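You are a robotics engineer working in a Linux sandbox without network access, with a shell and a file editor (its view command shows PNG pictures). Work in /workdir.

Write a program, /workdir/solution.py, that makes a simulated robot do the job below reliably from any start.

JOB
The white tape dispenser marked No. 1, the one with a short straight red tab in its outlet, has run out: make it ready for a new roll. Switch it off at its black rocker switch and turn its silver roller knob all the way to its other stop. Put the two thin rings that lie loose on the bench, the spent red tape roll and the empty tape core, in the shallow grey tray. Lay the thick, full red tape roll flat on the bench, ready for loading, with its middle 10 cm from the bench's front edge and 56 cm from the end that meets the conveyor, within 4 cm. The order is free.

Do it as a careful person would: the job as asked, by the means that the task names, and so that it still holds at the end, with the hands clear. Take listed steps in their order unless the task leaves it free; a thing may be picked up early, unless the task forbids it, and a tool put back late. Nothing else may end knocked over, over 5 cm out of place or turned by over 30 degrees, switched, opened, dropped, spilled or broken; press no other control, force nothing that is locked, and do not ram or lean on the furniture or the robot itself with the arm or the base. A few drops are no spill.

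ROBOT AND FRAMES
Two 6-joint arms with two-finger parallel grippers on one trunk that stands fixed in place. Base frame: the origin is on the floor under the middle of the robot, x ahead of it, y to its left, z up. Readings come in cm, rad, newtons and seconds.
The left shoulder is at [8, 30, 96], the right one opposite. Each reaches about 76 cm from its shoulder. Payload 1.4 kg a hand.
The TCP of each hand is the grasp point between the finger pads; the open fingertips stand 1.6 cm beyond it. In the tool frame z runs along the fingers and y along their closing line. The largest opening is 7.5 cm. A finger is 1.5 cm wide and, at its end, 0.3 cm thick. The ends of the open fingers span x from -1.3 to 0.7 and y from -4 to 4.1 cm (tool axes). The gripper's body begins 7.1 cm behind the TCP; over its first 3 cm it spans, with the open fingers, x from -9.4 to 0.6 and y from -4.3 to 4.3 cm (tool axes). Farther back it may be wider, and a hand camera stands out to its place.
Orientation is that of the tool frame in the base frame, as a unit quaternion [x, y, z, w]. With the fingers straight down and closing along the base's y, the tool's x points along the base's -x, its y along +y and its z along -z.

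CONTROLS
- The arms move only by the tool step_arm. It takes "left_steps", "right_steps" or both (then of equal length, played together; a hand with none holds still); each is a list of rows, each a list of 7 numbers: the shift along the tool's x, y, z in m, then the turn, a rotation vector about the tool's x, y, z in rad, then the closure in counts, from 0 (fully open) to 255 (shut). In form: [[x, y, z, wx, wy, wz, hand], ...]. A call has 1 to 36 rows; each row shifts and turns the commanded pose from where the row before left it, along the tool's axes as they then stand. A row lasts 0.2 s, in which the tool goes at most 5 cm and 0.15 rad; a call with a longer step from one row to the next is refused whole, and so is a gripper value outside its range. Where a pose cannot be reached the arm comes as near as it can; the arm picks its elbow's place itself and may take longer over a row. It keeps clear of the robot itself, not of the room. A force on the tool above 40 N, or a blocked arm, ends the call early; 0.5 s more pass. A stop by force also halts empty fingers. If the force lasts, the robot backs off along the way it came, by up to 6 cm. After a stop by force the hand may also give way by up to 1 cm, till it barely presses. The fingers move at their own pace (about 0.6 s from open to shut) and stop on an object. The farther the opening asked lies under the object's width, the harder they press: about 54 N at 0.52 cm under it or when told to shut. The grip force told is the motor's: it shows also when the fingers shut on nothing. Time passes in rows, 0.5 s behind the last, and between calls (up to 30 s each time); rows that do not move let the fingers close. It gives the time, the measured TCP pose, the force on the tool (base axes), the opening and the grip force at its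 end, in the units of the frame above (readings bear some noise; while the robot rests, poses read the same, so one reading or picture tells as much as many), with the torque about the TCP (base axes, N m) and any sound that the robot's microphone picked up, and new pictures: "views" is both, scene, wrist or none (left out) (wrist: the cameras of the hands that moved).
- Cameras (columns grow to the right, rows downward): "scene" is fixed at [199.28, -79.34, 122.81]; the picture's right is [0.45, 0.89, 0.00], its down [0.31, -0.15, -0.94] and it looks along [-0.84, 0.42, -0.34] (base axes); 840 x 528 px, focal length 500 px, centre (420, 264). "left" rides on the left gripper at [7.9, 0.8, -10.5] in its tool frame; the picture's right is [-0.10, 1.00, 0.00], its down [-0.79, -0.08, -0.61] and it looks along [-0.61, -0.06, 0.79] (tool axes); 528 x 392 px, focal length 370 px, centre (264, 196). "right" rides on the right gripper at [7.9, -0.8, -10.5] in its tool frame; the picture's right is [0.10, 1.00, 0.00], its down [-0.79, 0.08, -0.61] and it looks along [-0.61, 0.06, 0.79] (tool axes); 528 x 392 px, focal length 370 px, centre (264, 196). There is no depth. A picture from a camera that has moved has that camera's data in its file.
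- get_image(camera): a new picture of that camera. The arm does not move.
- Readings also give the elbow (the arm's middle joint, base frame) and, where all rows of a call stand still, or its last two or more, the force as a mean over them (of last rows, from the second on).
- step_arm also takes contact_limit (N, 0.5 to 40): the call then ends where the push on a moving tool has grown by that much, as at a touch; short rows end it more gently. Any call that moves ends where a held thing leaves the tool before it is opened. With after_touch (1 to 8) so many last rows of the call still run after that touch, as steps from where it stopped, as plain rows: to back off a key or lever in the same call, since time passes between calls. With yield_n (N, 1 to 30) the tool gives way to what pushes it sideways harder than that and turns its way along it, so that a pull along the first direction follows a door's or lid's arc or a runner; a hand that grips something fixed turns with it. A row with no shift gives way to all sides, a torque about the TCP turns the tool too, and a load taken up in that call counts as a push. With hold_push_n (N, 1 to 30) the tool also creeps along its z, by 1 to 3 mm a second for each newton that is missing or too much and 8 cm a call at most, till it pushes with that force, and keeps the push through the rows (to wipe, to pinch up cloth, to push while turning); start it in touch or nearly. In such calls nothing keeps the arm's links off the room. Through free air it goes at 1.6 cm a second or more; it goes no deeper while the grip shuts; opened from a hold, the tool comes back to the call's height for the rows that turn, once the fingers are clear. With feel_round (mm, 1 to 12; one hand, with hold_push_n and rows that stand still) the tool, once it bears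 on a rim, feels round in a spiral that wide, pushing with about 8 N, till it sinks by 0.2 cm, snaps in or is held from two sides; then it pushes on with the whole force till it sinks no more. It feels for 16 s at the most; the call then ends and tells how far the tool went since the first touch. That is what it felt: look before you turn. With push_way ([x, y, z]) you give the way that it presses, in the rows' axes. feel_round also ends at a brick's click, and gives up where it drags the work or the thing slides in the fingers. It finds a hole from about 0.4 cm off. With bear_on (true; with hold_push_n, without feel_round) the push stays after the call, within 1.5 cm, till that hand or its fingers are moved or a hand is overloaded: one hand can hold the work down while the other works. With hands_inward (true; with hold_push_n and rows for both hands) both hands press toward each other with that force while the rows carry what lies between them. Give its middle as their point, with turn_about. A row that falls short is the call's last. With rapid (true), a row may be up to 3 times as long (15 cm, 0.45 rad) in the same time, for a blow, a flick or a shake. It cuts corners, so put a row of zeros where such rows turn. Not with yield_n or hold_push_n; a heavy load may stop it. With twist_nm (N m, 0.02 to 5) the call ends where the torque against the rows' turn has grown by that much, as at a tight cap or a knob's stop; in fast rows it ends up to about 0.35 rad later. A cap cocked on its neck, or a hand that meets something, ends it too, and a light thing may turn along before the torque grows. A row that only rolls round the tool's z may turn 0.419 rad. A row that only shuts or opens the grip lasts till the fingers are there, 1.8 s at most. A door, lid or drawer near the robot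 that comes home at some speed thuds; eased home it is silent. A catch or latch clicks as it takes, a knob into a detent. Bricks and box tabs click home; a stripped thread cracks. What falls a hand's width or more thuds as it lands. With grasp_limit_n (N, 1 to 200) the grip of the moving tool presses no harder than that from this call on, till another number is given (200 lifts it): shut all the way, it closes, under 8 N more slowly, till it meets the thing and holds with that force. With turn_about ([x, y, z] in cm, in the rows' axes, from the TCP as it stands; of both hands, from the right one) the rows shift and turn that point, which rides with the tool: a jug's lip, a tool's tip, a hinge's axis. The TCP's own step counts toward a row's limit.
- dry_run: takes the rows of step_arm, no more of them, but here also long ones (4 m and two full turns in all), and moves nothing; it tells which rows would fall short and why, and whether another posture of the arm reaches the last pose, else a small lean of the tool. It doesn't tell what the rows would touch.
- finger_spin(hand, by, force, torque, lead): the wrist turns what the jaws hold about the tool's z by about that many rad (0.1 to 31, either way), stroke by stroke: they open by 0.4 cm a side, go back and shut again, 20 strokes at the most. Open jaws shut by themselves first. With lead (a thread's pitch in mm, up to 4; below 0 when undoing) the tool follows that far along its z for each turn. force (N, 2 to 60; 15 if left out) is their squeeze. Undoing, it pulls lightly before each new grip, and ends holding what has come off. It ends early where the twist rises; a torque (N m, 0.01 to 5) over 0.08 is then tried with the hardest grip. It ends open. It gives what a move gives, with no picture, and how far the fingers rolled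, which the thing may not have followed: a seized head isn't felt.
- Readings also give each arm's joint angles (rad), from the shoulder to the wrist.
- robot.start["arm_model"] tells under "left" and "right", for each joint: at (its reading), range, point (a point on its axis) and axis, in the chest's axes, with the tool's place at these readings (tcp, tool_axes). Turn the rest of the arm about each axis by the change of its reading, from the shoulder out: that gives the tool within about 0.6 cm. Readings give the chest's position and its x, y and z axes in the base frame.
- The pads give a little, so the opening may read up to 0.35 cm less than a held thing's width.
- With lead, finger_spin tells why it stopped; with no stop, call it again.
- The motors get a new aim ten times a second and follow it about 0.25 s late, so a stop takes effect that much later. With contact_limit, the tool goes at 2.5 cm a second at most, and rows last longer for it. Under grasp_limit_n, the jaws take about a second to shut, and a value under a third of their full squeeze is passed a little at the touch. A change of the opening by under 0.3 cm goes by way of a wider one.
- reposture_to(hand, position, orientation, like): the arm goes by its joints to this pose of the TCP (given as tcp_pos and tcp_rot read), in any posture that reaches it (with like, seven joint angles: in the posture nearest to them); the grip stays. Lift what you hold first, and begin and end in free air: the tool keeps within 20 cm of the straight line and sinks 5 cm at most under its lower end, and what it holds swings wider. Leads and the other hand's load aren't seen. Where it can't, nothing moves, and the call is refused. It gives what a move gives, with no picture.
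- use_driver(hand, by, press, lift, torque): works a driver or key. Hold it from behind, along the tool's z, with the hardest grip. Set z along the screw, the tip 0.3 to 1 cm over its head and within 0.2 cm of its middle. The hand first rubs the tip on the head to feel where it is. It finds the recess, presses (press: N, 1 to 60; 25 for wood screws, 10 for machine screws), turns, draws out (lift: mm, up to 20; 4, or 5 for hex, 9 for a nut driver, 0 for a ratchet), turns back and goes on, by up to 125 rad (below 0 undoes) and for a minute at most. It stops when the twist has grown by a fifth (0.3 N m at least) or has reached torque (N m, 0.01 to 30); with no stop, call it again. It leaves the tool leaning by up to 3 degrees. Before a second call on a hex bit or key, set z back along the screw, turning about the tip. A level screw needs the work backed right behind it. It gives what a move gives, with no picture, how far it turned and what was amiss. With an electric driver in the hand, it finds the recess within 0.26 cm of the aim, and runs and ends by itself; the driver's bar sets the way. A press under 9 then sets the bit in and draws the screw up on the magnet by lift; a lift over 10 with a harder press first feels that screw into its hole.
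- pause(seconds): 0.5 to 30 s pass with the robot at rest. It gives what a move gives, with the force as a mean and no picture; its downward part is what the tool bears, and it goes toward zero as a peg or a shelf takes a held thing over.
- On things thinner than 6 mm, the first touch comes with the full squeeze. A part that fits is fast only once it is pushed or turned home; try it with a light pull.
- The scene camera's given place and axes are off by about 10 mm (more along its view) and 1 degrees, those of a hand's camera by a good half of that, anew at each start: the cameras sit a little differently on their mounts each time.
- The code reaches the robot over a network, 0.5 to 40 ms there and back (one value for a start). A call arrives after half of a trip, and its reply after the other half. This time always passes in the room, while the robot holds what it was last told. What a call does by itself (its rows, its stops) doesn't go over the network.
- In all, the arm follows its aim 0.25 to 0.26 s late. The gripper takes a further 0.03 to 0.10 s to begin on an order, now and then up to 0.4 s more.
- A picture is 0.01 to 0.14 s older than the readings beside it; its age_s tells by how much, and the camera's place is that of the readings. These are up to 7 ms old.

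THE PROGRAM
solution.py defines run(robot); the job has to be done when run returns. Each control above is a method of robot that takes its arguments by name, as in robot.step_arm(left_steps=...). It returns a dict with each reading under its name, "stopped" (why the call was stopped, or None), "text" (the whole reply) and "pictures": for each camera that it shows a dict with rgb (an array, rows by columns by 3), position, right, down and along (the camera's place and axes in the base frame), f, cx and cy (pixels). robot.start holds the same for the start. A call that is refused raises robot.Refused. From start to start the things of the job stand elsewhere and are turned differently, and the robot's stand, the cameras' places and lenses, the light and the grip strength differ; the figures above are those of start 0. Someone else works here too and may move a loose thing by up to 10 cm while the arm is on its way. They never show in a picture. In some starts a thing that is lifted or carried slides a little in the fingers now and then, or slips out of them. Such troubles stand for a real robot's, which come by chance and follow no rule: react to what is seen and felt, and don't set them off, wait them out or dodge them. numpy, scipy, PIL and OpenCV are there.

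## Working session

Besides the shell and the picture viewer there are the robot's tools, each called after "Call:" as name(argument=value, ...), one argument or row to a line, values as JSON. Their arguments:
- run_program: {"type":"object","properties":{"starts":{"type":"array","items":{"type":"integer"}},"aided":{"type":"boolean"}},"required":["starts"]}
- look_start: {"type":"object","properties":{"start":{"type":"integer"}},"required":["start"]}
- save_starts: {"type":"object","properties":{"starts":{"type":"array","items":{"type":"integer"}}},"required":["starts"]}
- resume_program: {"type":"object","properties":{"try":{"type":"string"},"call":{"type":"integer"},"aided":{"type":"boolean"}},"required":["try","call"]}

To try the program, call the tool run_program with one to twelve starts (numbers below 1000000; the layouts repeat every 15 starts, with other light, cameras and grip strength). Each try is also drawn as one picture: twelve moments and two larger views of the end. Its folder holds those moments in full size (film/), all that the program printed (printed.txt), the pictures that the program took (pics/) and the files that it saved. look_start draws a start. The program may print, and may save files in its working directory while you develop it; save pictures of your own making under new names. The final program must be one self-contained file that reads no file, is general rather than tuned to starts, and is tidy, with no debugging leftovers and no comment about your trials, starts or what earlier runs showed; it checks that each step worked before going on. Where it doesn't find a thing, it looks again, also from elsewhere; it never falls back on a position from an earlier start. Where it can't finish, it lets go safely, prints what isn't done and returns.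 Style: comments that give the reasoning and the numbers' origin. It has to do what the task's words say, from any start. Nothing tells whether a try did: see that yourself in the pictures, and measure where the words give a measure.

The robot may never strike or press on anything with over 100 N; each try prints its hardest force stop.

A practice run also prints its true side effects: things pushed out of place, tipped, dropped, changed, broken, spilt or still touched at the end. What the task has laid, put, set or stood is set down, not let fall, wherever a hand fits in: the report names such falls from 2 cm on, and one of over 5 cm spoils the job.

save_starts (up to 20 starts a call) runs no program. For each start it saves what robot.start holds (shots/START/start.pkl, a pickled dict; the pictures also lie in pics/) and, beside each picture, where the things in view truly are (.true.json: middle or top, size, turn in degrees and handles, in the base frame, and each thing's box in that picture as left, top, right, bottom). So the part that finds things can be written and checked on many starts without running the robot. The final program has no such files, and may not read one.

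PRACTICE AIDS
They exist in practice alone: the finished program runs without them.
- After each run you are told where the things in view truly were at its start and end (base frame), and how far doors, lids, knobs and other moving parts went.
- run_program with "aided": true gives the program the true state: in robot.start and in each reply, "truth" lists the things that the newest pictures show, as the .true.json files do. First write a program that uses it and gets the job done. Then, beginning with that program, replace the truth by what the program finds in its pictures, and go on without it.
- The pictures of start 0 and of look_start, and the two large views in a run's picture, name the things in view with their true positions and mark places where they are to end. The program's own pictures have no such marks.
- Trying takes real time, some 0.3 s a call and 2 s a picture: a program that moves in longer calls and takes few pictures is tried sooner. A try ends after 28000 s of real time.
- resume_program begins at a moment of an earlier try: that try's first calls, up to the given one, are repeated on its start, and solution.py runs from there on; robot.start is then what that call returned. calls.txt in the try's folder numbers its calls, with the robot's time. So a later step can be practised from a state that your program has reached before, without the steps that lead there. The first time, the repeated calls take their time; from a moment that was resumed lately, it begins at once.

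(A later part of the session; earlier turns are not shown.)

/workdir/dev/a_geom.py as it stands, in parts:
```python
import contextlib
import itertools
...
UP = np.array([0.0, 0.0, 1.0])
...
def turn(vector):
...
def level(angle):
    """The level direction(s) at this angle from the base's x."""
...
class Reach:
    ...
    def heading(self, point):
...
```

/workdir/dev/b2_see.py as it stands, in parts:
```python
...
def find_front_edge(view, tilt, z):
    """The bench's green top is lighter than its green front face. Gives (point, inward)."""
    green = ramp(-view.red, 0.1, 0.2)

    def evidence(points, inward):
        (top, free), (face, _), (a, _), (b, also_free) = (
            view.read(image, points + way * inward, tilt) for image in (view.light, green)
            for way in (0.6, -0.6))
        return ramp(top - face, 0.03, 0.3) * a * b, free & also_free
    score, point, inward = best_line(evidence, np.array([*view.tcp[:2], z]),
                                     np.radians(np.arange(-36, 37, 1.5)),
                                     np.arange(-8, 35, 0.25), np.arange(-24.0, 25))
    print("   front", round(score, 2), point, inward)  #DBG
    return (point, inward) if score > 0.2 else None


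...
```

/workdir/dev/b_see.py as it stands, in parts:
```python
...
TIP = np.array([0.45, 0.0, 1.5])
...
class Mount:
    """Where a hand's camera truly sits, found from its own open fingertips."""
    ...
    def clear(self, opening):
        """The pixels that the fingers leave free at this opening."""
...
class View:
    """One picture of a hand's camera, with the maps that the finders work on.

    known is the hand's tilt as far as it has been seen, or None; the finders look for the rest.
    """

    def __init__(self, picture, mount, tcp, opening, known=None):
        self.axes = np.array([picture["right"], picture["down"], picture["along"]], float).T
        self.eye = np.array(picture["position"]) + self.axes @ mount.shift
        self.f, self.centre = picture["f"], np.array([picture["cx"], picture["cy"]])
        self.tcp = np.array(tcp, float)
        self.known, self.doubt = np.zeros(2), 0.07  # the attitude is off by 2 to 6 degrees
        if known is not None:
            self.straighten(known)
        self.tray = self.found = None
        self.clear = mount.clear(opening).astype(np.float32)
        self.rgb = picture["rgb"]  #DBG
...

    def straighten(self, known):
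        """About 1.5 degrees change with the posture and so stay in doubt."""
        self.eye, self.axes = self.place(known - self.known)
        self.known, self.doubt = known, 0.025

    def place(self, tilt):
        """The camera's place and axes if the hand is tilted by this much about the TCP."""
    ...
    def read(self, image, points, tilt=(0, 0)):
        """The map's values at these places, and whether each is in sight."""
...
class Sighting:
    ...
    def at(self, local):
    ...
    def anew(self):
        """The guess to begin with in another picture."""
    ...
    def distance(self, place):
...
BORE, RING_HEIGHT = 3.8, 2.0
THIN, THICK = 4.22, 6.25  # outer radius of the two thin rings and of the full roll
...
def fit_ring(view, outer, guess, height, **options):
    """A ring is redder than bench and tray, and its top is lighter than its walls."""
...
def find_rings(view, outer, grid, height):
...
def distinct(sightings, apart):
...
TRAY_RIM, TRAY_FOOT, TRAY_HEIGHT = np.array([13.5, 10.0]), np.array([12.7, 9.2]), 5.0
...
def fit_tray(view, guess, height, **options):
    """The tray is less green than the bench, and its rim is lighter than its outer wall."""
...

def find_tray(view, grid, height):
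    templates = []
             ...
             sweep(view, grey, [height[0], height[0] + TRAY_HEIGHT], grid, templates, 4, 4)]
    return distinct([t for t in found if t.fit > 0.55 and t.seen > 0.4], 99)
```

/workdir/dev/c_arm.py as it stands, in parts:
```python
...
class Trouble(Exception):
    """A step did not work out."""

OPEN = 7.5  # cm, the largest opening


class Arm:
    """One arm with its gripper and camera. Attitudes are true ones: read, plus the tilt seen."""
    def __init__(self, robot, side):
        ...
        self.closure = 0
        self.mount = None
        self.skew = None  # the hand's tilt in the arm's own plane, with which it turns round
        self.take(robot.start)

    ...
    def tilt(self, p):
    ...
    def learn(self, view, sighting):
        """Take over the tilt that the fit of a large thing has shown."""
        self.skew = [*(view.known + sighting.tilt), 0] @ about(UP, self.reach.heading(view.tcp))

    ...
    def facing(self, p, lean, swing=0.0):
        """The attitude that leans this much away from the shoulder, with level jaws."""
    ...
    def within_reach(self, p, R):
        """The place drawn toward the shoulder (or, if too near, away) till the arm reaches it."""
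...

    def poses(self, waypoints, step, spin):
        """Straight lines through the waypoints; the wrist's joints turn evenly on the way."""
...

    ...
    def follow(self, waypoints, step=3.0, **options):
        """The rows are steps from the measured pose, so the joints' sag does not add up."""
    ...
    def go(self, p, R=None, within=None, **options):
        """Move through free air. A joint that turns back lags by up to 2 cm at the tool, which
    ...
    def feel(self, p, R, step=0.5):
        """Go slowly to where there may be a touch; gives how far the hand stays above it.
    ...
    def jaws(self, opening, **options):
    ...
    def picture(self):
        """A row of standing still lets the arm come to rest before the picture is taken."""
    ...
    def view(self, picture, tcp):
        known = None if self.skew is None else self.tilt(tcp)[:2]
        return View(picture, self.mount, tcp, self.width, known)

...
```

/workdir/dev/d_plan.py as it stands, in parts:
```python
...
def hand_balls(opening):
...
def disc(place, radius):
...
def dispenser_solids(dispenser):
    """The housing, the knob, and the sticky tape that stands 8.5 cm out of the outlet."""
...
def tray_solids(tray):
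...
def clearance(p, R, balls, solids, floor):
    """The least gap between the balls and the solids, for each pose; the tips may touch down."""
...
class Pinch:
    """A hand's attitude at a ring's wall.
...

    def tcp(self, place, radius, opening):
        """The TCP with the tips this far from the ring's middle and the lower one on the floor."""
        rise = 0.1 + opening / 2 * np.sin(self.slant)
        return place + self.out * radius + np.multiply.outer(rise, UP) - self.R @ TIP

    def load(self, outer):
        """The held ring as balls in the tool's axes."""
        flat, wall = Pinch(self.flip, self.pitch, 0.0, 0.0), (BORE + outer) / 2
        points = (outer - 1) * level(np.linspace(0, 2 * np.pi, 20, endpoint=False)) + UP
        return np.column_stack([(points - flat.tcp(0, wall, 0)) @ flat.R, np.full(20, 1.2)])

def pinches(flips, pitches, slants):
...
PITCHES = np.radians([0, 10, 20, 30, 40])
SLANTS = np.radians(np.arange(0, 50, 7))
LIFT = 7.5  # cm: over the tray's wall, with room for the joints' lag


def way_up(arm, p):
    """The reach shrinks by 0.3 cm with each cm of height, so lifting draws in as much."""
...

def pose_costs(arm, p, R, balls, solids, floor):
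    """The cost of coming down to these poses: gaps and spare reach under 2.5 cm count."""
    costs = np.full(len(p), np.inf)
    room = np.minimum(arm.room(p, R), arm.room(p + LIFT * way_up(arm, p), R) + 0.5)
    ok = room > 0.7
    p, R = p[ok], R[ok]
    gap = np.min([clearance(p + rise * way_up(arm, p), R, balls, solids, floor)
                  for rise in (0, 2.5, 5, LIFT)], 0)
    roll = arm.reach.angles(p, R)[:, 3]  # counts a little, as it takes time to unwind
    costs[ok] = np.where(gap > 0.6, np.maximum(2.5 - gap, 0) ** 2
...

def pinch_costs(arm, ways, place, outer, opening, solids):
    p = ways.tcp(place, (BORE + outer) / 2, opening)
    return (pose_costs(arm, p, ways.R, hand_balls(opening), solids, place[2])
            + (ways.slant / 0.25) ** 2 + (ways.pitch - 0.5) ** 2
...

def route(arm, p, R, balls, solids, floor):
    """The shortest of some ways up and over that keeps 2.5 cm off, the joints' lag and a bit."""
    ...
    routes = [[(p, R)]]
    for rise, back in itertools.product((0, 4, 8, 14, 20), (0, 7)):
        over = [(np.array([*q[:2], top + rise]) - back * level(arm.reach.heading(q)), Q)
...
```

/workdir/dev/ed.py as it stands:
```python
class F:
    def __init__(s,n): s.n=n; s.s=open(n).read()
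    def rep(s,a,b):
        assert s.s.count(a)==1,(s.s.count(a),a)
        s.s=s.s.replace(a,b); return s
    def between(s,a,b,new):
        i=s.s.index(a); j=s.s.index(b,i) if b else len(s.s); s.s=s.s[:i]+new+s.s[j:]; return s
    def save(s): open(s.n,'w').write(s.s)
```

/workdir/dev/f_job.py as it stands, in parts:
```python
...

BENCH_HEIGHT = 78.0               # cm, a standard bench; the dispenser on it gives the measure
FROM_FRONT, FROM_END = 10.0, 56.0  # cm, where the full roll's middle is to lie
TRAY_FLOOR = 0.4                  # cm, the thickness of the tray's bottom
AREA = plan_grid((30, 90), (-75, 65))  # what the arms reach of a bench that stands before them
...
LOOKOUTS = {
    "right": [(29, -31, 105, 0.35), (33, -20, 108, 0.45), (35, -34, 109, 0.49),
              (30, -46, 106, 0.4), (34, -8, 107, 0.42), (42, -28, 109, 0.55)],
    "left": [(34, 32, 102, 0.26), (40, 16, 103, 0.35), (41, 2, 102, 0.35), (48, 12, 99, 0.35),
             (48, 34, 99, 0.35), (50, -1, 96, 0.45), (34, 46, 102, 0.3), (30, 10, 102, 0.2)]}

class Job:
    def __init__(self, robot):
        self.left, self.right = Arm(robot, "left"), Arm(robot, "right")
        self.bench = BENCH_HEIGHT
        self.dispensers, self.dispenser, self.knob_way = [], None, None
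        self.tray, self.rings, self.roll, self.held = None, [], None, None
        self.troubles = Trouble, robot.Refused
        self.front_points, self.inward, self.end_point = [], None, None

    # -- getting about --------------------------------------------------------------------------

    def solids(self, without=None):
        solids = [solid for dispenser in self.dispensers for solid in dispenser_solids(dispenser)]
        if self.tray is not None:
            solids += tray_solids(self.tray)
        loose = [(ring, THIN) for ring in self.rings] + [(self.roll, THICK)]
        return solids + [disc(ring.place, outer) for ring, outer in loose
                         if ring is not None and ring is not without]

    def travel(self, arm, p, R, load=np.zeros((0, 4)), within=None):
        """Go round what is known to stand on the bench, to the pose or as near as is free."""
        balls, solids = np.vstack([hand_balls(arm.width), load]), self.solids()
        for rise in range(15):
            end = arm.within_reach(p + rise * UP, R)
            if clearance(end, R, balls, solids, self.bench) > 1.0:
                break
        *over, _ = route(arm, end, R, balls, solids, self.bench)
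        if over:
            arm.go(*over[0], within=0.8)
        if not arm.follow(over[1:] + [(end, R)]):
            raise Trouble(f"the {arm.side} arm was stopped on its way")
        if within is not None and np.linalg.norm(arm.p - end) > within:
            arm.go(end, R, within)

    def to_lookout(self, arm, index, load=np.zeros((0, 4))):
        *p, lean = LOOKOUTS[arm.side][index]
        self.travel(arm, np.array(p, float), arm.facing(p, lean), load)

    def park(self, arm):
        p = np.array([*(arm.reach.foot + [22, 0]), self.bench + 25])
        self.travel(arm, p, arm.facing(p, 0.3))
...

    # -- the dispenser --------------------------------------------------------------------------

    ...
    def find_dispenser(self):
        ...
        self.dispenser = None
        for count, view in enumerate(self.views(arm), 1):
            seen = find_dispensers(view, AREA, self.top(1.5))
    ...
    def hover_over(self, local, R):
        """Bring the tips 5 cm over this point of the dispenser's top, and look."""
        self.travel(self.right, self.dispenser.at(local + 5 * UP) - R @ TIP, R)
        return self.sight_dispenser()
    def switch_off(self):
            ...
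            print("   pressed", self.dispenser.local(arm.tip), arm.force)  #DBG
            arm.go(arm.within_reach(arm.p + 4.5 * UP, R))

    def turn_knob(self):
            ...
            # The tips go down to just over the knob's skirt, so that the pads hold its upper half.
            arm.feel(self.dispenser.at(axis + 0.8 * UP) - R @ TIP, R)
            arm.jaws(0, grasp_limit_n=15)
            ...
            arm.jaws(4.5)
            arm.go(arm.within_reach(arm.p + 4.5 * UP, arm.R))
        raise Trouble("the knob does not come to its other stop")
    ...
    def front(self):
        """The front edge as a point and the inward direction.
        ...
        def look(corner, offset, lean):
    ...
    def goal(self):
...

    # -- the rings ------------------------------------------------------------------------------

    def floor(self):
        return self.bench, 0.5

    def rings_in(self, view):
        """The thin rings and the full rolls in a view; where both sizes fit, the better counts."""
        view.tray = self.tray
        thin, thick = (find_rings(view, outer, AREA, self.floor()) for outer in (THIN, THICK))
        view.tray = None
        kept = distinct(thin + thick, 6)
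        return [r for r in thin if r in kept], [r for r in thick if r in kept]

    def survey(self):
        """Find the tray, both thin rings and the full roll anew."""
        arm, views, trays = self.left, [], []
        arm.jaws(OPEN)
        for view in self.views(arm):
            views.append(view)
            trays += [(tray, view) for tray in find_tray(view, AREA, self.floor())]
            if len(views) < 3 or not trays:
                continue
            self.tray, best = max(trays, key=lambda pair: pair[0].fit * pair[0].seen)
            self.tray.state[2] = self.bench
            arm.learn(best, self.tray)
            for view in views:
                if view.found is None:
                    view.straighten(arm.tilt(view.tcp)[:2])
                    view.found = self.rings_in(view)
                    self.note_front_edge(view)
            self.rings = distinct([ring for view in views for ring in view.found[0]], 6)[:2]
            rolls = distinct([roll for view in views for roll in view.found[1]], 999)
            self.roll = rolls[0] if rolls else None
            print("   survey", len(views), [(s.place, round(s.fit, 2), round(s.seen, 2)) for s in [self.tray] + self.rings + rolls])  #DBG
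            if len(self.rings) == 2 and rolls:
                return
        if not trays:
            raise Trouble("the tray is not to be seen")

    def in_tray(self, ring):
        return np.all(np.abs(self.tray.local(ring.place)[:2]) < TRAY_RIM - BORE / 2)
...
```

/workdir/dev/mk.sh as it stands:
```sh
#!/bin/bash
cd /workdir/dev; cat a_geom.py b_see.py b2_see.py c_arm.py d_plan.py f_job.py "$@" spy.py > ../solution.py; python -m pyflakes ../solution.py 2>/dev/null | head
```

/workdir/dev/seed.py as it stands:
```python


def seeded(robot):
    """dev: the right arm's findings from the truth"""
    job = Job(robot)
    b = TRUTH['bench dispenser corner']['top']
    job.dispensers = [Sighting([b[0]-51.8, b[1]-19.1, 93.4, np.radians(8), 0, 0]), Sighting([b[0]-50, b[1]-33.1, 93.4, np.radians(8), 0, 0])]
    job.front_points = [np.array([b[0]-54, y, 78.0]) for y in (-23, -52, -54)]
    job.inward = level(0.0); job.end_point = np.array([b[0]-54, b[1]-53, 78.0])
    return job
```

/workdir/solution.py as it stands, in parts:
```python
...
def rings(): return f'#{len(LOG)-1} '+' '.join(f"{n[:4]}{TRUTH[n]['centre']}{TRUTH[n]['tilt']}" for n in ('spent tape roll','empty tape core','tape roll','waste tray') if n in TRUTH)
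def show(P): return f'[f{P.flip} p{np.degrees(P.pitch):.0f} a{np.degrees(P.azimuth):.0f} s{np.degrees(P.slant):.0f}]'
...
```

View /tmp/a.png

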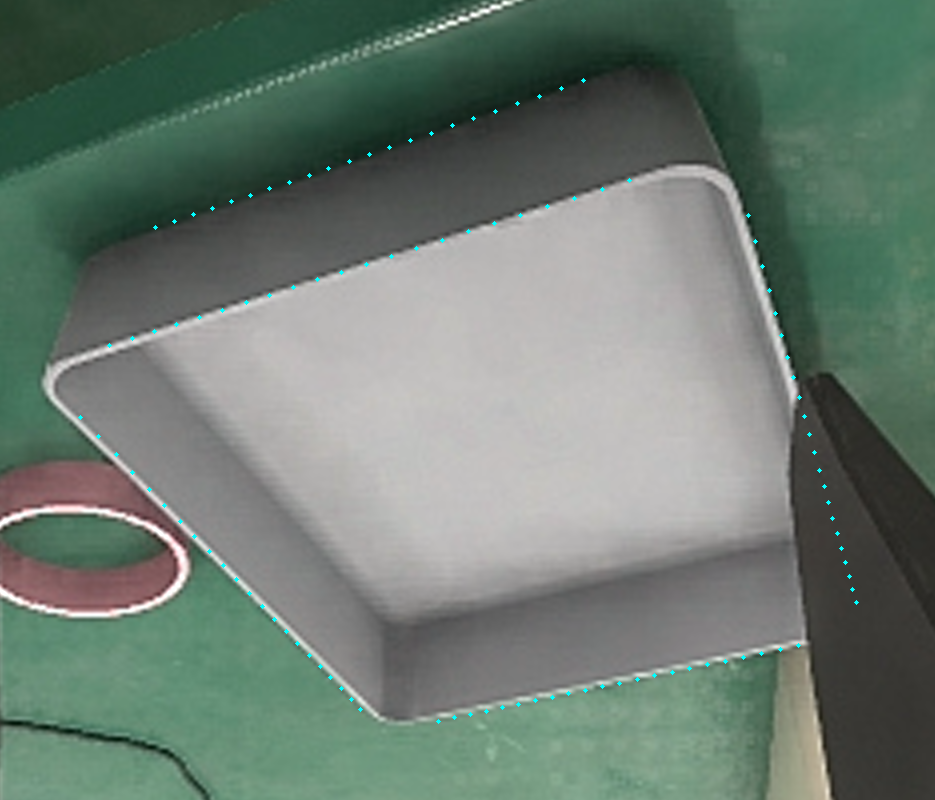

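```bash
cd /workdir/dev; cp -r /workdir/dev /workdir/dev_bak1; python - <<'E'
from ed import F
f=F('b_see.py')
f.rep("self.known, self.doubt = np.zeros(2), 0.07","self.known, self.doubt = np.zeros(3), 0.07")
f.rep("        self.tray = self.found = None\n","        self.tray = None\n")
f.rep('''    known is the hand's tilt as far as it has been seen, or None; the finders look for the rest.''','''    known is the error of the hand's attitude as far as it has been seen, or None; the finders
    look for the rest of the tilt.''')
f.rep('''        self.eye, self.axes = self.place(known - self.known)
        self.known, self.doubt = known, 0.025
''','''        T = turn(known) @ turn(-self.known)
        self.eye, self.axes = self.tcp + T @ (self.eye - self.tcp), T @ self.axes
        self.known, self.doubt = known, 0.025

    def hide_red(self):
        """Leave out a ring that is in the hand."""
        self.clear[cv2.dilate(self.red, np.ones((15, 15))) > 0.1] = 0
        return self
''')
f.save()
f=F('b2_see.py')
f.rep("np.radians(np.arange(-36, 37, 1.5)),","np.radians(np.arange(-36, 37, 1.0)),").save()
f=F('c_arm.py')
f.rep('''        self.skew = None  # the hand's tilt in the arm's own plane, with which it turns round
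''','''        self.skew = None  # the error of the hand's attitude; it turns round with the shoulder
        self.bench = BENCH_HEIGHT  # each hand reads heights up to 1 cm off, so each has its own
''')
f.rep('''OPEN = 7.5  # cm, the largest opening
''','''OPEN = 7.5           # cm, the largest opening
BENCH_HEIGHT = 78.0  # cm, a standard bench; the things that are fitted on it give the measure
''')
f.rep("self.skew = [*(view.known + sighting.tilt), 0] @","self.skew = (view.known + [*sighting.tilt, 0]) @")
f.rep("self.tilt(tcp)[:2]","self.tilt(tcp)")
f.rep('''    def poses(self''','''    def way_up(self, p, R):
        """Straight up, but drawing in where the reach, which shrinks with height, runs short."""
        draw = np.clip(2.0 - self.room(p + LIFT * UP, R), 0, 3) / LIFT
        return UP - np.expand_dims(draw, -1) * level(self.reach.heading(p))

    def rise(self, height, **options):
        p = self.p + height * self.way_up(self.p, self.R)
        self.go(self.within_reach(p, self.R), **options)

    def poses(self''')
f.rep('''BENCH_HEIGHT = 78.0 ''','''LIFT = 7.5           # cm: over the tray's wall, with room for the joints' lag
BENCH_HEIGHT = 78.0 ''')
f.save()
f=F('d_plan.py')
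f.between("LIFT = 7.5","def pose_costs","\n\n")
f.rep('''    room = np.minimum(arm.room(p, R), arm.room(p + LIFT * way_up(arm, p), R) + 0.5)
    ok = room > 0.7
    p, R = p[ok], R[ok]
    gap = np.min([clearance(p + rise * way_up(arm, p), R, balls, solids, floor)
                  for rise in (0, 2.5, 5, LIFT)], 0)
''','''    up = arm.way_up(p, R)
    room = np.minimum(arm.room(p, R), arm.room(p + LIFT * up, R) + 0.5)
    ok = room > 0.7
    p, R, up = p[ok], R[ok], up[ok]
    gap = np.min([clearance(p + rise * up, R, balls, solids, floor)
                  for rise in (0, 2.5, 5, LIFT)], 0)
''')
f.rep("def route(arm, p, R, balls, solids, floor):","def route(arm, p, R, balls, solids, floor, backs):")
f.rep("itertools.product((0, 4, 8, 14, 20), (0, 7))","itertools.product((0, 2, 4, 8, 14, 20), backs)")
f.save()

f=F('f_job.py')
f.rep("BENCH_HEIGHT = 78.0               # cm, a standard bench; the dispenser on it gives the measure\n","")
f.rep("TRAY_FLOOR = 0.4                  # cm","TRAY_FLOOR = 0.4                   # cm")
f.between("class Job:","    # -- the dispenser --",'''class Job:
    def __init__(self, robot):
        self.left, self.right = Arm(robot, "left"), Arm(robot, "right")
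        self.arm = self.right  # the one at work
        self.troubles = Trouble, robot.Refused
        self.dispensers, self.dispenser, self.knob_way = [], None, None
        self.front_points, self.inward, self.end_point = [], None, None
        self.tray, self.rings, self.roll, self.held = None, [], None, None

    # -- getting about --------------------------------------------------------------------------

    def solids(self, without=None):
        solids = [solid for dispenser in self.dispensers for solid in dispenser_solids(dispenser)]
        if self.tray is not None:
            self.tray.place[2] = self.arm.bench
            solids += tray_solids(self.tray)
        loose = [(ring, THIN) for ring in self.rings] + [(self.roll, THICK)]
        return solids + [disc(self.base_of(ring), outer) for ring, outer in loose
                         if ring is not None and ring is not without]

    def travel(self, p, R):
        """Go round what is known to stand on the bench, to the pose or as near as is free."""
        arm, solids = self.arm, self.solids()
        balls, backs = hand_balls(arm.width), (0, 7)
        if self.held is not None:  # a load stays over the bench
            balls, backs = np.vstack([balls, self.held.way.load(self.held.outer)]), (0,)
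        for rise in range(15):
            end = arm.within_reach(p + rise * UP, R)
            if clearance(end, R, balls, solids, arm.bench) > 1.0:
                break
        *over, _ = route(arm, end, R, balls, solids, arm.bench, backs)
        if over:
            arm.go(*over[0], within=0.8)
        if not arm.follow(over[1:] + [(end, R)]):
            raise Trouble(f"the {arm.side} arm was stopped on its way")

    def to_lookout(self, index):
        *p, lean = LOOKOUTS[self.arm.side][index]
        self.travel(np.array(p, float), self.arm.facing(p, lean))

    def park(self):
        p = np.array([*(self.arm.reach.foot + [22, 0]), self.arm.bench + 25])
        self.travel(p, self.arm.facing(p, 0.3))

    def wake(self):
        """Rise clear of everything, and find the camera's mount from three different pictures."""
        arm, shots = self.arm, []
        p = np.array([*arm.p[:2], arm.bench + 23]) - 4 * level(arm.reach.heading(arm.p))
        arm.go(arm.within_reach(p, arm.facing(p, 0.25)), arm.facing(p, 0.25))
        for index in range(len(LOOKOUTS[arm.side])):
            self.to_lookout(index)
            shots.append((arm.picture(), arm.p))
            if index >= 2:
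                arm.mount = Mount(arm.side, [picture for picture, _ in shots])
                print("   mount", arm.side, arm.mount.offset, arm.mount.match)  #DBG
                if arm.mount.match > 0.75:
                    break
        return shots

    def views(self):
        """Views from the lookouts, one after the other, for as long as they are asked for."""
        arm = self.arm
        shots = self.wake() if arm.mount is None else []
        for shot in shots:
            yield arm.view(*shot)
        for index in range(len(shots), len(LOOKOUTS[arm.side])):
            self.to_lookout(index)
            yield arm.look()

''')
s=f.s
i=s.index("    # -- the dispenser --"); j=s.index("    # -- the rings --")
m=s[i:j].replace("self.views(arm)","self.views()").replace("self.travel(arm, ","self.travel(").replace("self.travel(self.right, ","self.travel(").replace("self.right","self.arm").replace("self.bench","self.arm.bench")
m=m.replace("        self.arm.bench = self.dispenser.place[2]","        arm.bench = self.dispenser.place[2]").replace("arm.go(arm.within_reach(arm.p + 4.5 * UP, R))","arm.rise(4.5)").replace("arm.go(arm.within_reach(arm.p + 4.5 * UP, arm.R))","arm.rise(4.5)").replace("axis + 0.8 * UP","axis + 0.95 * UP")
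f.s=s[:i]+m+'''    # -- the rings ------------------------------------------------------------------------------

    def floor(self):
        return self.arm.bench, 0.5

    def in_tray(self, ring):
        return np.all(np.abs(self.tray.local(ring.place)[:2]) < TRAY_RIM - BORE / 2)

    def base_of(self, ring):
        return np.array([*ring.place[:2], self.arm.bench + TRAY_FLOOR * self.in_tray(ring)])

    def find_tray_in(self, views):
        """The view that shows the tray best also gives the hand's tilt in all of them."""
        trays = [(tray, view) for view in views for tray in find_tray(view, AREA, self.floor())]
        if not trays:
            return False
        self.tray, best = max(trays, key=lambda pair: pair[0].fit * pair[0].seen)
        self.arm.learn(best, self.tray)
        for view in views:
            view.straighten(self.arm.tilt(view.tcp))
        return True

    def square_up(self, views):
        """The front edge's direction in single views shows how far the hand's heading is off."""
        edges = [edge for edge in map(self.note_front_edge, views) if edge is not None]
        if len(edges) >= 2:
            errors = [np.cross(inward, self.front()[1])[2] for _, inward in edges]
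            self.arm.skew[2] = np.clip(np.median(errors), -0.12, 0.12)
            print("   yaw", np.array(errors), self.front())  #DBG
            for view in views:
                view.straighten(self.arm.tilt(view.tcp))
            self.find_tray_in(views)

    def rings_in(self, view):
        """The thin rings and the full rolls in a view; where both sizes fit, the better counts."""
        view.tray = self.tray
        thin, thick = (find_rings(view, outer, AREA, self.floor()) for outer in (THIN, THICK))
        view.tray = None
        kept = distinct(thin + thick, 6)
        return [r for r in thin if r in kept], [r for r in thick if r in kept]

    def survey(self):
        """Find the tray, both thin rings and the full roll anew."""
        views, first, found = [], self.tray is None, False
        self.arm.jaws(OPEN)
        for view in self.views():
            views.append(view)
            found = len(views) >= 3 and self.find_tray_in(views)
            if not found:
                continue
            if first:
                self.square_up(views)
                first = False
            thin, thick = (sum(rings, []) for rings in zip(*map(self.rings_in, views)))
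            self.rings, self.roll = distinct(thin, 6)[:2], next(iter(distinct(thick, 6)), None)
            print("   survey", len(views), *[f"{s.place}{s.fit:.2f}/{s.seen:.2f}" for s in [self.tray] + self.rings + thick[:1]], f"{self.tray.yaw:.2f}", rings())  #DBG
            if len(self.rings) == 2 and self.roll is not None:
                break
        if not found:
            raise Trouble("the tray is not to be seen")

    def spots(self, outer, ring):
        """Where a ring may be set down, and a cost for each spot."""
        if outer == THICK:
            # Of the 4 cm that the task allows, up to 2 may be spent on keeping off other things.
            shifts = np.vstack([0 * UP, *(r * level(np.arange(8) * np.pi / 4) for r in (1, 2))])
            spots, costs = self.goal() + shifts, 2.0 * np.sum(shifts ** 2, 1)
        else:
            x, y = TRAY_FOOT - THIN - 1.1
            spots = self.tray.at([(a, b, 0) for a in np.linspace(-x, x, 11) for b in (-y, 0, y)])
            spots[:, 2], costs = self.arm.bench + TRAY_FLOOR, np.zeros(len(spots))
        edge = spots[:, None] + outer * level(np.linspace(0, 2 * np.pi, 36)) + 1.5 * UP
        gaps = np.min([solid(edge) for solid in self.solids(ring)], (0, 2))
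        free = gaps > 0.3
        return spots[free], (costs + 2 * np.maximum(1.2 - gaps, 0))[free]

    def placings(self, ways, outer, ring):
        """The spots where this ring may go, and the cost of each way to set it down there."""
        (spots, costs), solids = self.spots(outer, ring), self.solids(ring)
        if not len(spots):
            raise Trouble("there is no free spot to set it down")
        costs = costs[:, None] + [pinch_costs(self.arm, ways, spot, outer, 1.4, solids)
                                  for spot in spots]
        if outer == THIN and not any(map(self.in_tray, self.rings)):
            # The first ring has to leave a good spot for the second.
            free = np.linalg.norm(spots[:, None] - spots, axis=-1) > 2 * THIN + 0.9
            costs += np.minimum(np.where(free, costs.min(1), np.inf).min(1), 20)[:, None]
        return spots, costs

    def pickings(self, ways, ring, outer):
        return pinch_costs(self.arm, ways, self.base_of(ring), outer, SPARE, self.solids(ring))

    def choose_pinch(self, ring, outer):
        """The pinch for which picking up and setting down together cost least."""
        ways, kinds = pinches([-1, 1], PITCHES, SLANTS), 2 * len(PITCHES)
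        picking = self.pickings(ways, ring, outer).reshape(kinds, -1)
        placing = self.placings(ways, outer, ring)[1].min(0).reshape(kinds, -1)
        costs = picking + placing.min(1, keepdims=True)
        if not np.isfinite(costs.min()):
            raise Trouble("there is no way to take hold of it and set it down")
        print("   pinch", round(picking.ravel()[costs.argmin()], 1), round(costs.min(), 1), show(ways[costs.argmin()]))  #DBG
        return ways[costs.argmin()]

    def sight_ring(self, ring, outer):
        """Bring the ring's place, and the bench's height as this hand reads it, up to date."""
        view, z = self.arm.look(), self.base_of(ring)[2]
        view.tray = self.tray
        seen = fit_ring(view, outer, ring.anew(), (z, 0.8), reaches=(24, 16, 10, 7, 5, 3, 3),
                        spread=2.0)
        print("   ring", seen.place, round(seen.fit, 2), round(seen.seen, 2), "tip", self.arm.tip, rings())  #DBG
        if seen.fit < 0.55 or seen.seen < 0.3 or seen.distance(ring.place) > 3.5:
            raise Trouble("a ring is not where it was")
        ring.place[:] = seen.place
        self.arm.bench += seen.place[2] - z

    def approach(self, ring, outer):
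        """Come up to the ring with two looks at it; gives the pinch, which they may change."""
        opening = outer - BORE + SPARE
        self.arm.jaws(opening)
        for _ in range(3):
            way = self.choose_pinch(ring, outer)
            for back in (12, 7):  # backing along the fingers keeps the ring in the picture
                p = way.tcp(self.base_of(ring), outer, opening)
                self.travel(p - back * way.R[:, 2] + UP, way.R)
                self.sight_ring(ring, outer)
                if not np.isfinite(self.pickings(way[None], ring, outer)[0]):
                    break
            else:
                return way
        raise Trouble("there is no room for the fingers at a ring")

    def pick(self, ring, outer):
        """Pinch the ring's wall and lift it."""
        arm, wall = self.arm, outer - BORE
        way, base = self.approach(ring, outer), self.base_of(ring)
        p = way.tcp(base, outer, wall + SPARE)
        arm.go(p + 3.2 * arm.way_up(p, way.R), way.R, within=0.35, step=1.2)
        # Aiming 0.4 cm into the bench makes sure of a deep hold; a ring's top is 2 cm higher.
        short = arm.feel(p - 0.4 * UP, way.R)
        if short > 0.8:
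            short = arm.feel(p - 0.4 * UP, way.R)
        print("   down", arm.p - p, arm.force)  #DBG
        if short > 1.5:
            raise Trouble("a finger came down on something")
        # Slanted fingers lift the lower tip as they close, so the hand sinks meanwhile.
        sink = (p - way.tcp(base, outer, wall))[2]
        arm.jaws(wall + SPARE / 2)
        arm.follow([(arm.p - sink / 2 * UP, arm.R)])
        arm.closure = 255
        arm.follow([(arm.p - sink / 2 * UP, arm.R)], grasp_limit_n=200)
        arm.jaws(0)
        print("   shut", arm.p - p, arm.force, arm.width)  #DBG
        self.held = Held(way, outer, base)
        self.check_hold()
        self.rings = [r for r in self.rings if r is not ring]
        self.roll = None if self.roll is ring else self.roll
        arm.rise(LIFT, within=0.8, step=1.5)
        self.check_hold()

    def holds(self):
        """The opening reads up to 0.35 cm less than the wall is thick, and 0.02 on nothing."""
        wall = self.held.outer - BORE
        return max(wall - 0.6, 0.08) < self.arm.width < wall + 0.9

    def check_hold(self):
        if not self.holds():
            raise Trouble("the ring is not in the fingers")

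    def move_tray_to(self, tray):
        """What lies in the tray has gone along with it."""
        for ring in filter(self.in_tray, self.rings):
            ring.place[:2] = tray.at(self.tray.local(ring.place))[:2]
        self.tray = tray

    def sight_tray(self):
        """From just over the tray, little more than its far rim shows; tell whether that fits."""
        seen = fit_tray(self.arm.look().hide_red(), self.tray.anew(), self.floor(),
                        reaches=(24, 16, 10, 7, 5, 3, 3), spread=1.2)
        print("   tray", seen.state, round(seen.fit, 2), round(seen.seen, 2), "was", self.tray.place, rings())  #DBG
        if seen.fit < 0.75 or seen.distance(self.tray.place) > 2.5:
            return False
        self.move_tray_to(seen)
        return True

    def find_tray_again(self):
        """With a ring in the hand, look steeply down from over the tray's near end."""
        for back, height, lean in ((11, 14, 0.3), (12, 20, 0.25)):
            p = self.tray.place - back * level(self.arm.reach.heading(self.tray.place))
            self.travel(p + height * UP, self.arm.facing(p, lean))
            for tray in find_tray(self.arm.look().hide_red(), AREA, self.floor(), seen=0.25):
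                print("   tray again", tray.state, round(tray.fit, 2), round(tray.seen, 2), rings())  #DBG
                if tray.fit > 0.8:
                    return self.move_tray_to(tray)
        raise Trouble("the tray is not where it was")

    def carry(self):
        """Carry the ring over its spot; gives the spot and the pinch to set it down with."""
        held, outer, _ = self.held
        ways = pinches([held.flip], [held.pitch], SLANTS)
        for looked_again in (False, True):
            spots, costs = self.placings(ways, outer, None)
            if not np.isfinite(costs.min()):
                raise Trouble("there is no room for the hand to set it down")
            which, how = np.unravel_index(costs.argmin(), costs.shape)
            spot, way = spots[which], ways[how]
            print("   place", spot, round(costs.min(), 1), show(way))  #DBG
            p = way.tcp(spot, outer, outer - BORE)
            self.travel(p + LIFT * self.arm.way_up(p, way.R), way.R)
            self.check_hold()
            local = self.tray.local(spot)
            if outer == THICK or self.sight_tray() or looked_again:
                return np.array([*self.tray.at(local)[:2], spot[2]]), way
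            self.find_tray_again()

    def set_down(self, spot, way):
        """Lower the ring till it stands, and let it go."""
        arm, outer = self.arm, self.held.outer
        p = way.tcp(spot, outer, outer - BORE)
        up = arm.way_up(p, way.R)
        arm.go(p + 6 * up, way.R, within=0.5, step=1.5)
        arm.feel(p + 2.5 * up, way.R)
        short = arm.feel(p - 0.3 * UP, way.R)
        if short > 0.8:
            short = arm.feel(p - 0.3 * UP, way.R)
        print("   low", arm.p - p, arm.force, arm.width, rings())  #DBG
        self.check_hold()
        if short > 1.5:
            raise Trouble("the ring came down on something")
        self.release()

    def release(self):
        """Open bit by bit, so that a ring held at a slant tips flat between the fingers."""
        for _ in range(4):
            self.arm.jaws(self.arm.width + 0.35)
        self.held = None
        self.arm.rise(4, step=1.0)
        self.arm.rise(5)

    def move_ring(self, ring, outer):
        self.pick(ring, outer)
        self.set_down(*self.carry())
        self.survey()

    def clear_rings(self):
        """Put the thin rings in the tray, the nearer first; each time a new look tells the rest."""
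        self.survey()
        for _ in range(4):
            loose = [ring for ring in self.rings if not self.in_tray(ring)]
            if loose:
                self.move_ring(min(loose, key=lambda r: r.distance([*self.arm.reach.foot, 0])), THIN)
        if sum(map(self.in_tray, self.rings)) < 2:
            raise Trouble("not both thin rings are to be seen in the tray")

    def lay_roll(self):
        """The spot is taken within 2 cm of the goal, and is seen to about 0.7 cm."""
        if self.roll is None:
            self.survey()
        for tries_left in (2, 1, 0):
            if self.roll is None:
                raise Trouble("the full roll is not to be seen")
            print("   goal", self.goal(), self.roll.place)  #DBG
            if self.roll.distance(self.goal()) < 2.7:
                return
            if tries_left:
                self.move_ring(self.roll, THICK)
        raise Trouble("the full roll does not lie at its place")

    # -- the whole ------------------------------------------------------------------------------

    def back_off(self):
        """After trouble: put what is held back where it lay, and lift the hand clear."""
        arm = self.arm
        if self.held is not None and self.holds():
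            way, outer, base = self.held
            p = way.tcp(base, outer, outer - BORE)
            if arm.p[2] < p[2] + LIFT - 1:
                arm.rise(p[2] + LIFT - arm.p[2], step=1.5)
            self.travel(p + LIFT * arm.way_up(p, way.R), way.R)
            arm.feel(p - 0.3 * UP, way.R)
            self.release()
        self.held = self.roll = None
        arm.jaws(min(arm.width + 1.0, OPEN))
        arm.rise(6, step=1.5)
        arm.jaws(OPEN)

    def attempt(self, step, tries):
        """Run a step, from a new look after each trouble; gives the last trouble, or None."""
        for _ in range(tries):
            try:
                print("==", step.__name__); TAG[0] = step.__name__[:4]  #DBG
                return step()
            except self.troubles as trouble:
                print("TROUBLE", trouble, rings())  #DBG
                last = trouble
            with contextlib.suppress(*self.troubles):
                self.back_off()
        return last

    def work(self, arm, steps):
        self.arm = arm
        for step, tries, undone in steps + [(self.park, 2, f"the {arm.side} hand is not clear")]:
            trouble = self.attempt(step, tries)
            if trouble is not None:
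                print(f"Not done: {undone} ({trouble}).")


def run(robot):
    job = Job(robot)
    job.work(job.right, [(job.switch_off, 3, "the dispenser is not switched off"),
                         (job.turn_knob, 3, "the roller knob is not at its other stop"),
                         (job.find_end, 2, "the place for the full roll is not measured")])
    job.work(job.left, [(job.clear_rings, 7, "the thin rings are not both in the tray"),
                        (job.lay_roll, 7, "the full roll is not laid ready")])
'''
f.rep('''

class Job:''','''
SPARE = 2.8  # cm by which the jaws are wider than a ring's wall when they come down on it

Held = collections.namedtuple("Held", "way outer base")  # its pinch, its radius, where it lay


class Job:''')
f.save()
F('a_geom.py').rep("import contextlib","import collections\nimport contextlib").save()
f=F('d_plan.py')
f.rep('''    def tcp(self, place, radius, opening):
        """The TCP with the tips this far from the ring's middle and the lower one on the floor."""
        rise = 0.1 + opening / 2 * np.sin(self.slant)
        return place + self.out * radius + np.multiply.outer(rise, UP) - self.R @ TIP
''','''    def tcp(self, place, outer, opening):
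        """The TCP with the ring's wall between the tips and the lower one on the floor."""
        rise = 0.1 + opening / 2 * np.sin(self.slant)
        return place + self.out * (BORE + outer) / 2 + np.multiply.outer(rise, UP) - self.R @ TIP
''')
f.rep("flat, wall = Pinch(self.flip, self.pitch, 0.0, 0.0), (BORE + outer) / 2","flat = Pinch(self.flip, self.pitch, 0.0, 0.0)")
f.rep("flat.tcp(0, wall, 0)","flat.tcp(0, outer, 0)")
f.rep('''def pinch_costs(arm, ways, place, outer, opening, solids):
    p = ways.tcp(place, (BORE + outer) / 2, opening)
''','''def pinch_costs(arm, ways, place, outer, spare, solids):
    """Upright fingers at the ring's near side cost least; spare is the jaws' play on its wall."""
    opening = outer - BORE + spare
    p = ways.tcp(place, outer, opening)
''')
f.save()
F('b_see.py').rep("def find_tray(view, grid, height):","def find_tray(view, grid, height, seen=0.4):").rep("t.fit > 0.55 and t.seen > 0.4]","t.fit > 0.55 and t.seen > seen]").save()
E
cat > x2.py <<'E'


def run(robot):
    job = seeded(robot)
    job.work(job.left, [(job.clear_rings, 7, "the thin rings are not both in the tray"),
                        (job.lay_roll, 7, "the full roll is not laid ready")])
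E
./mk.sh seed.py x2.py; sed -n '/^PITCHES/,/^def pose_costs/p' d_plan.py; grep -n "self.bench\|way_up(arm" *_*.py
python - <<'E'
exec(open('/workdir/solution.py').read())
W=pinches([-1,1],PITCHES,SLANTS); w=W[5]; print(w[None].R.shape, w.load(THIN).shape)
E
```

```text
PITCHES = np.radians([0, 10, 20, 30, 40])
SLANTS = np.radians(np.arange(0, 50, 7))


def pose_costs(arm, p, R, balls, solids, floor):
c_arm.py:25:        self.bench = BENCH_HEIGHT  # each hand reads heights up to 1 cm off, so each has its own
(1, 3, 3) (20, 4)
```

```bash
cd /workdir/dev; python - <<'E'
from ed import F
F('f_job.py').rep('''        edge = spots[:, None] + outer * level(np.linspace(0, 2 * np.pi, 36)) + 1.5 * UP
        gaps = np.min([solid(edge) for solid in self.solids(ring)], (0, 2))
''','''        circle = level(np.linspace(0, 2 * np.pi, 36))
        outline = spots[:, None] + np.vstack([outer * circle, BORE * circle]) + 1.5 * UP
        gaps = np.min([solid(outline) for solid in self.solids(ring)], (0, 2))
''').save()
E
./mk.sh seed.py x2.py
```

```text
(no output)
```

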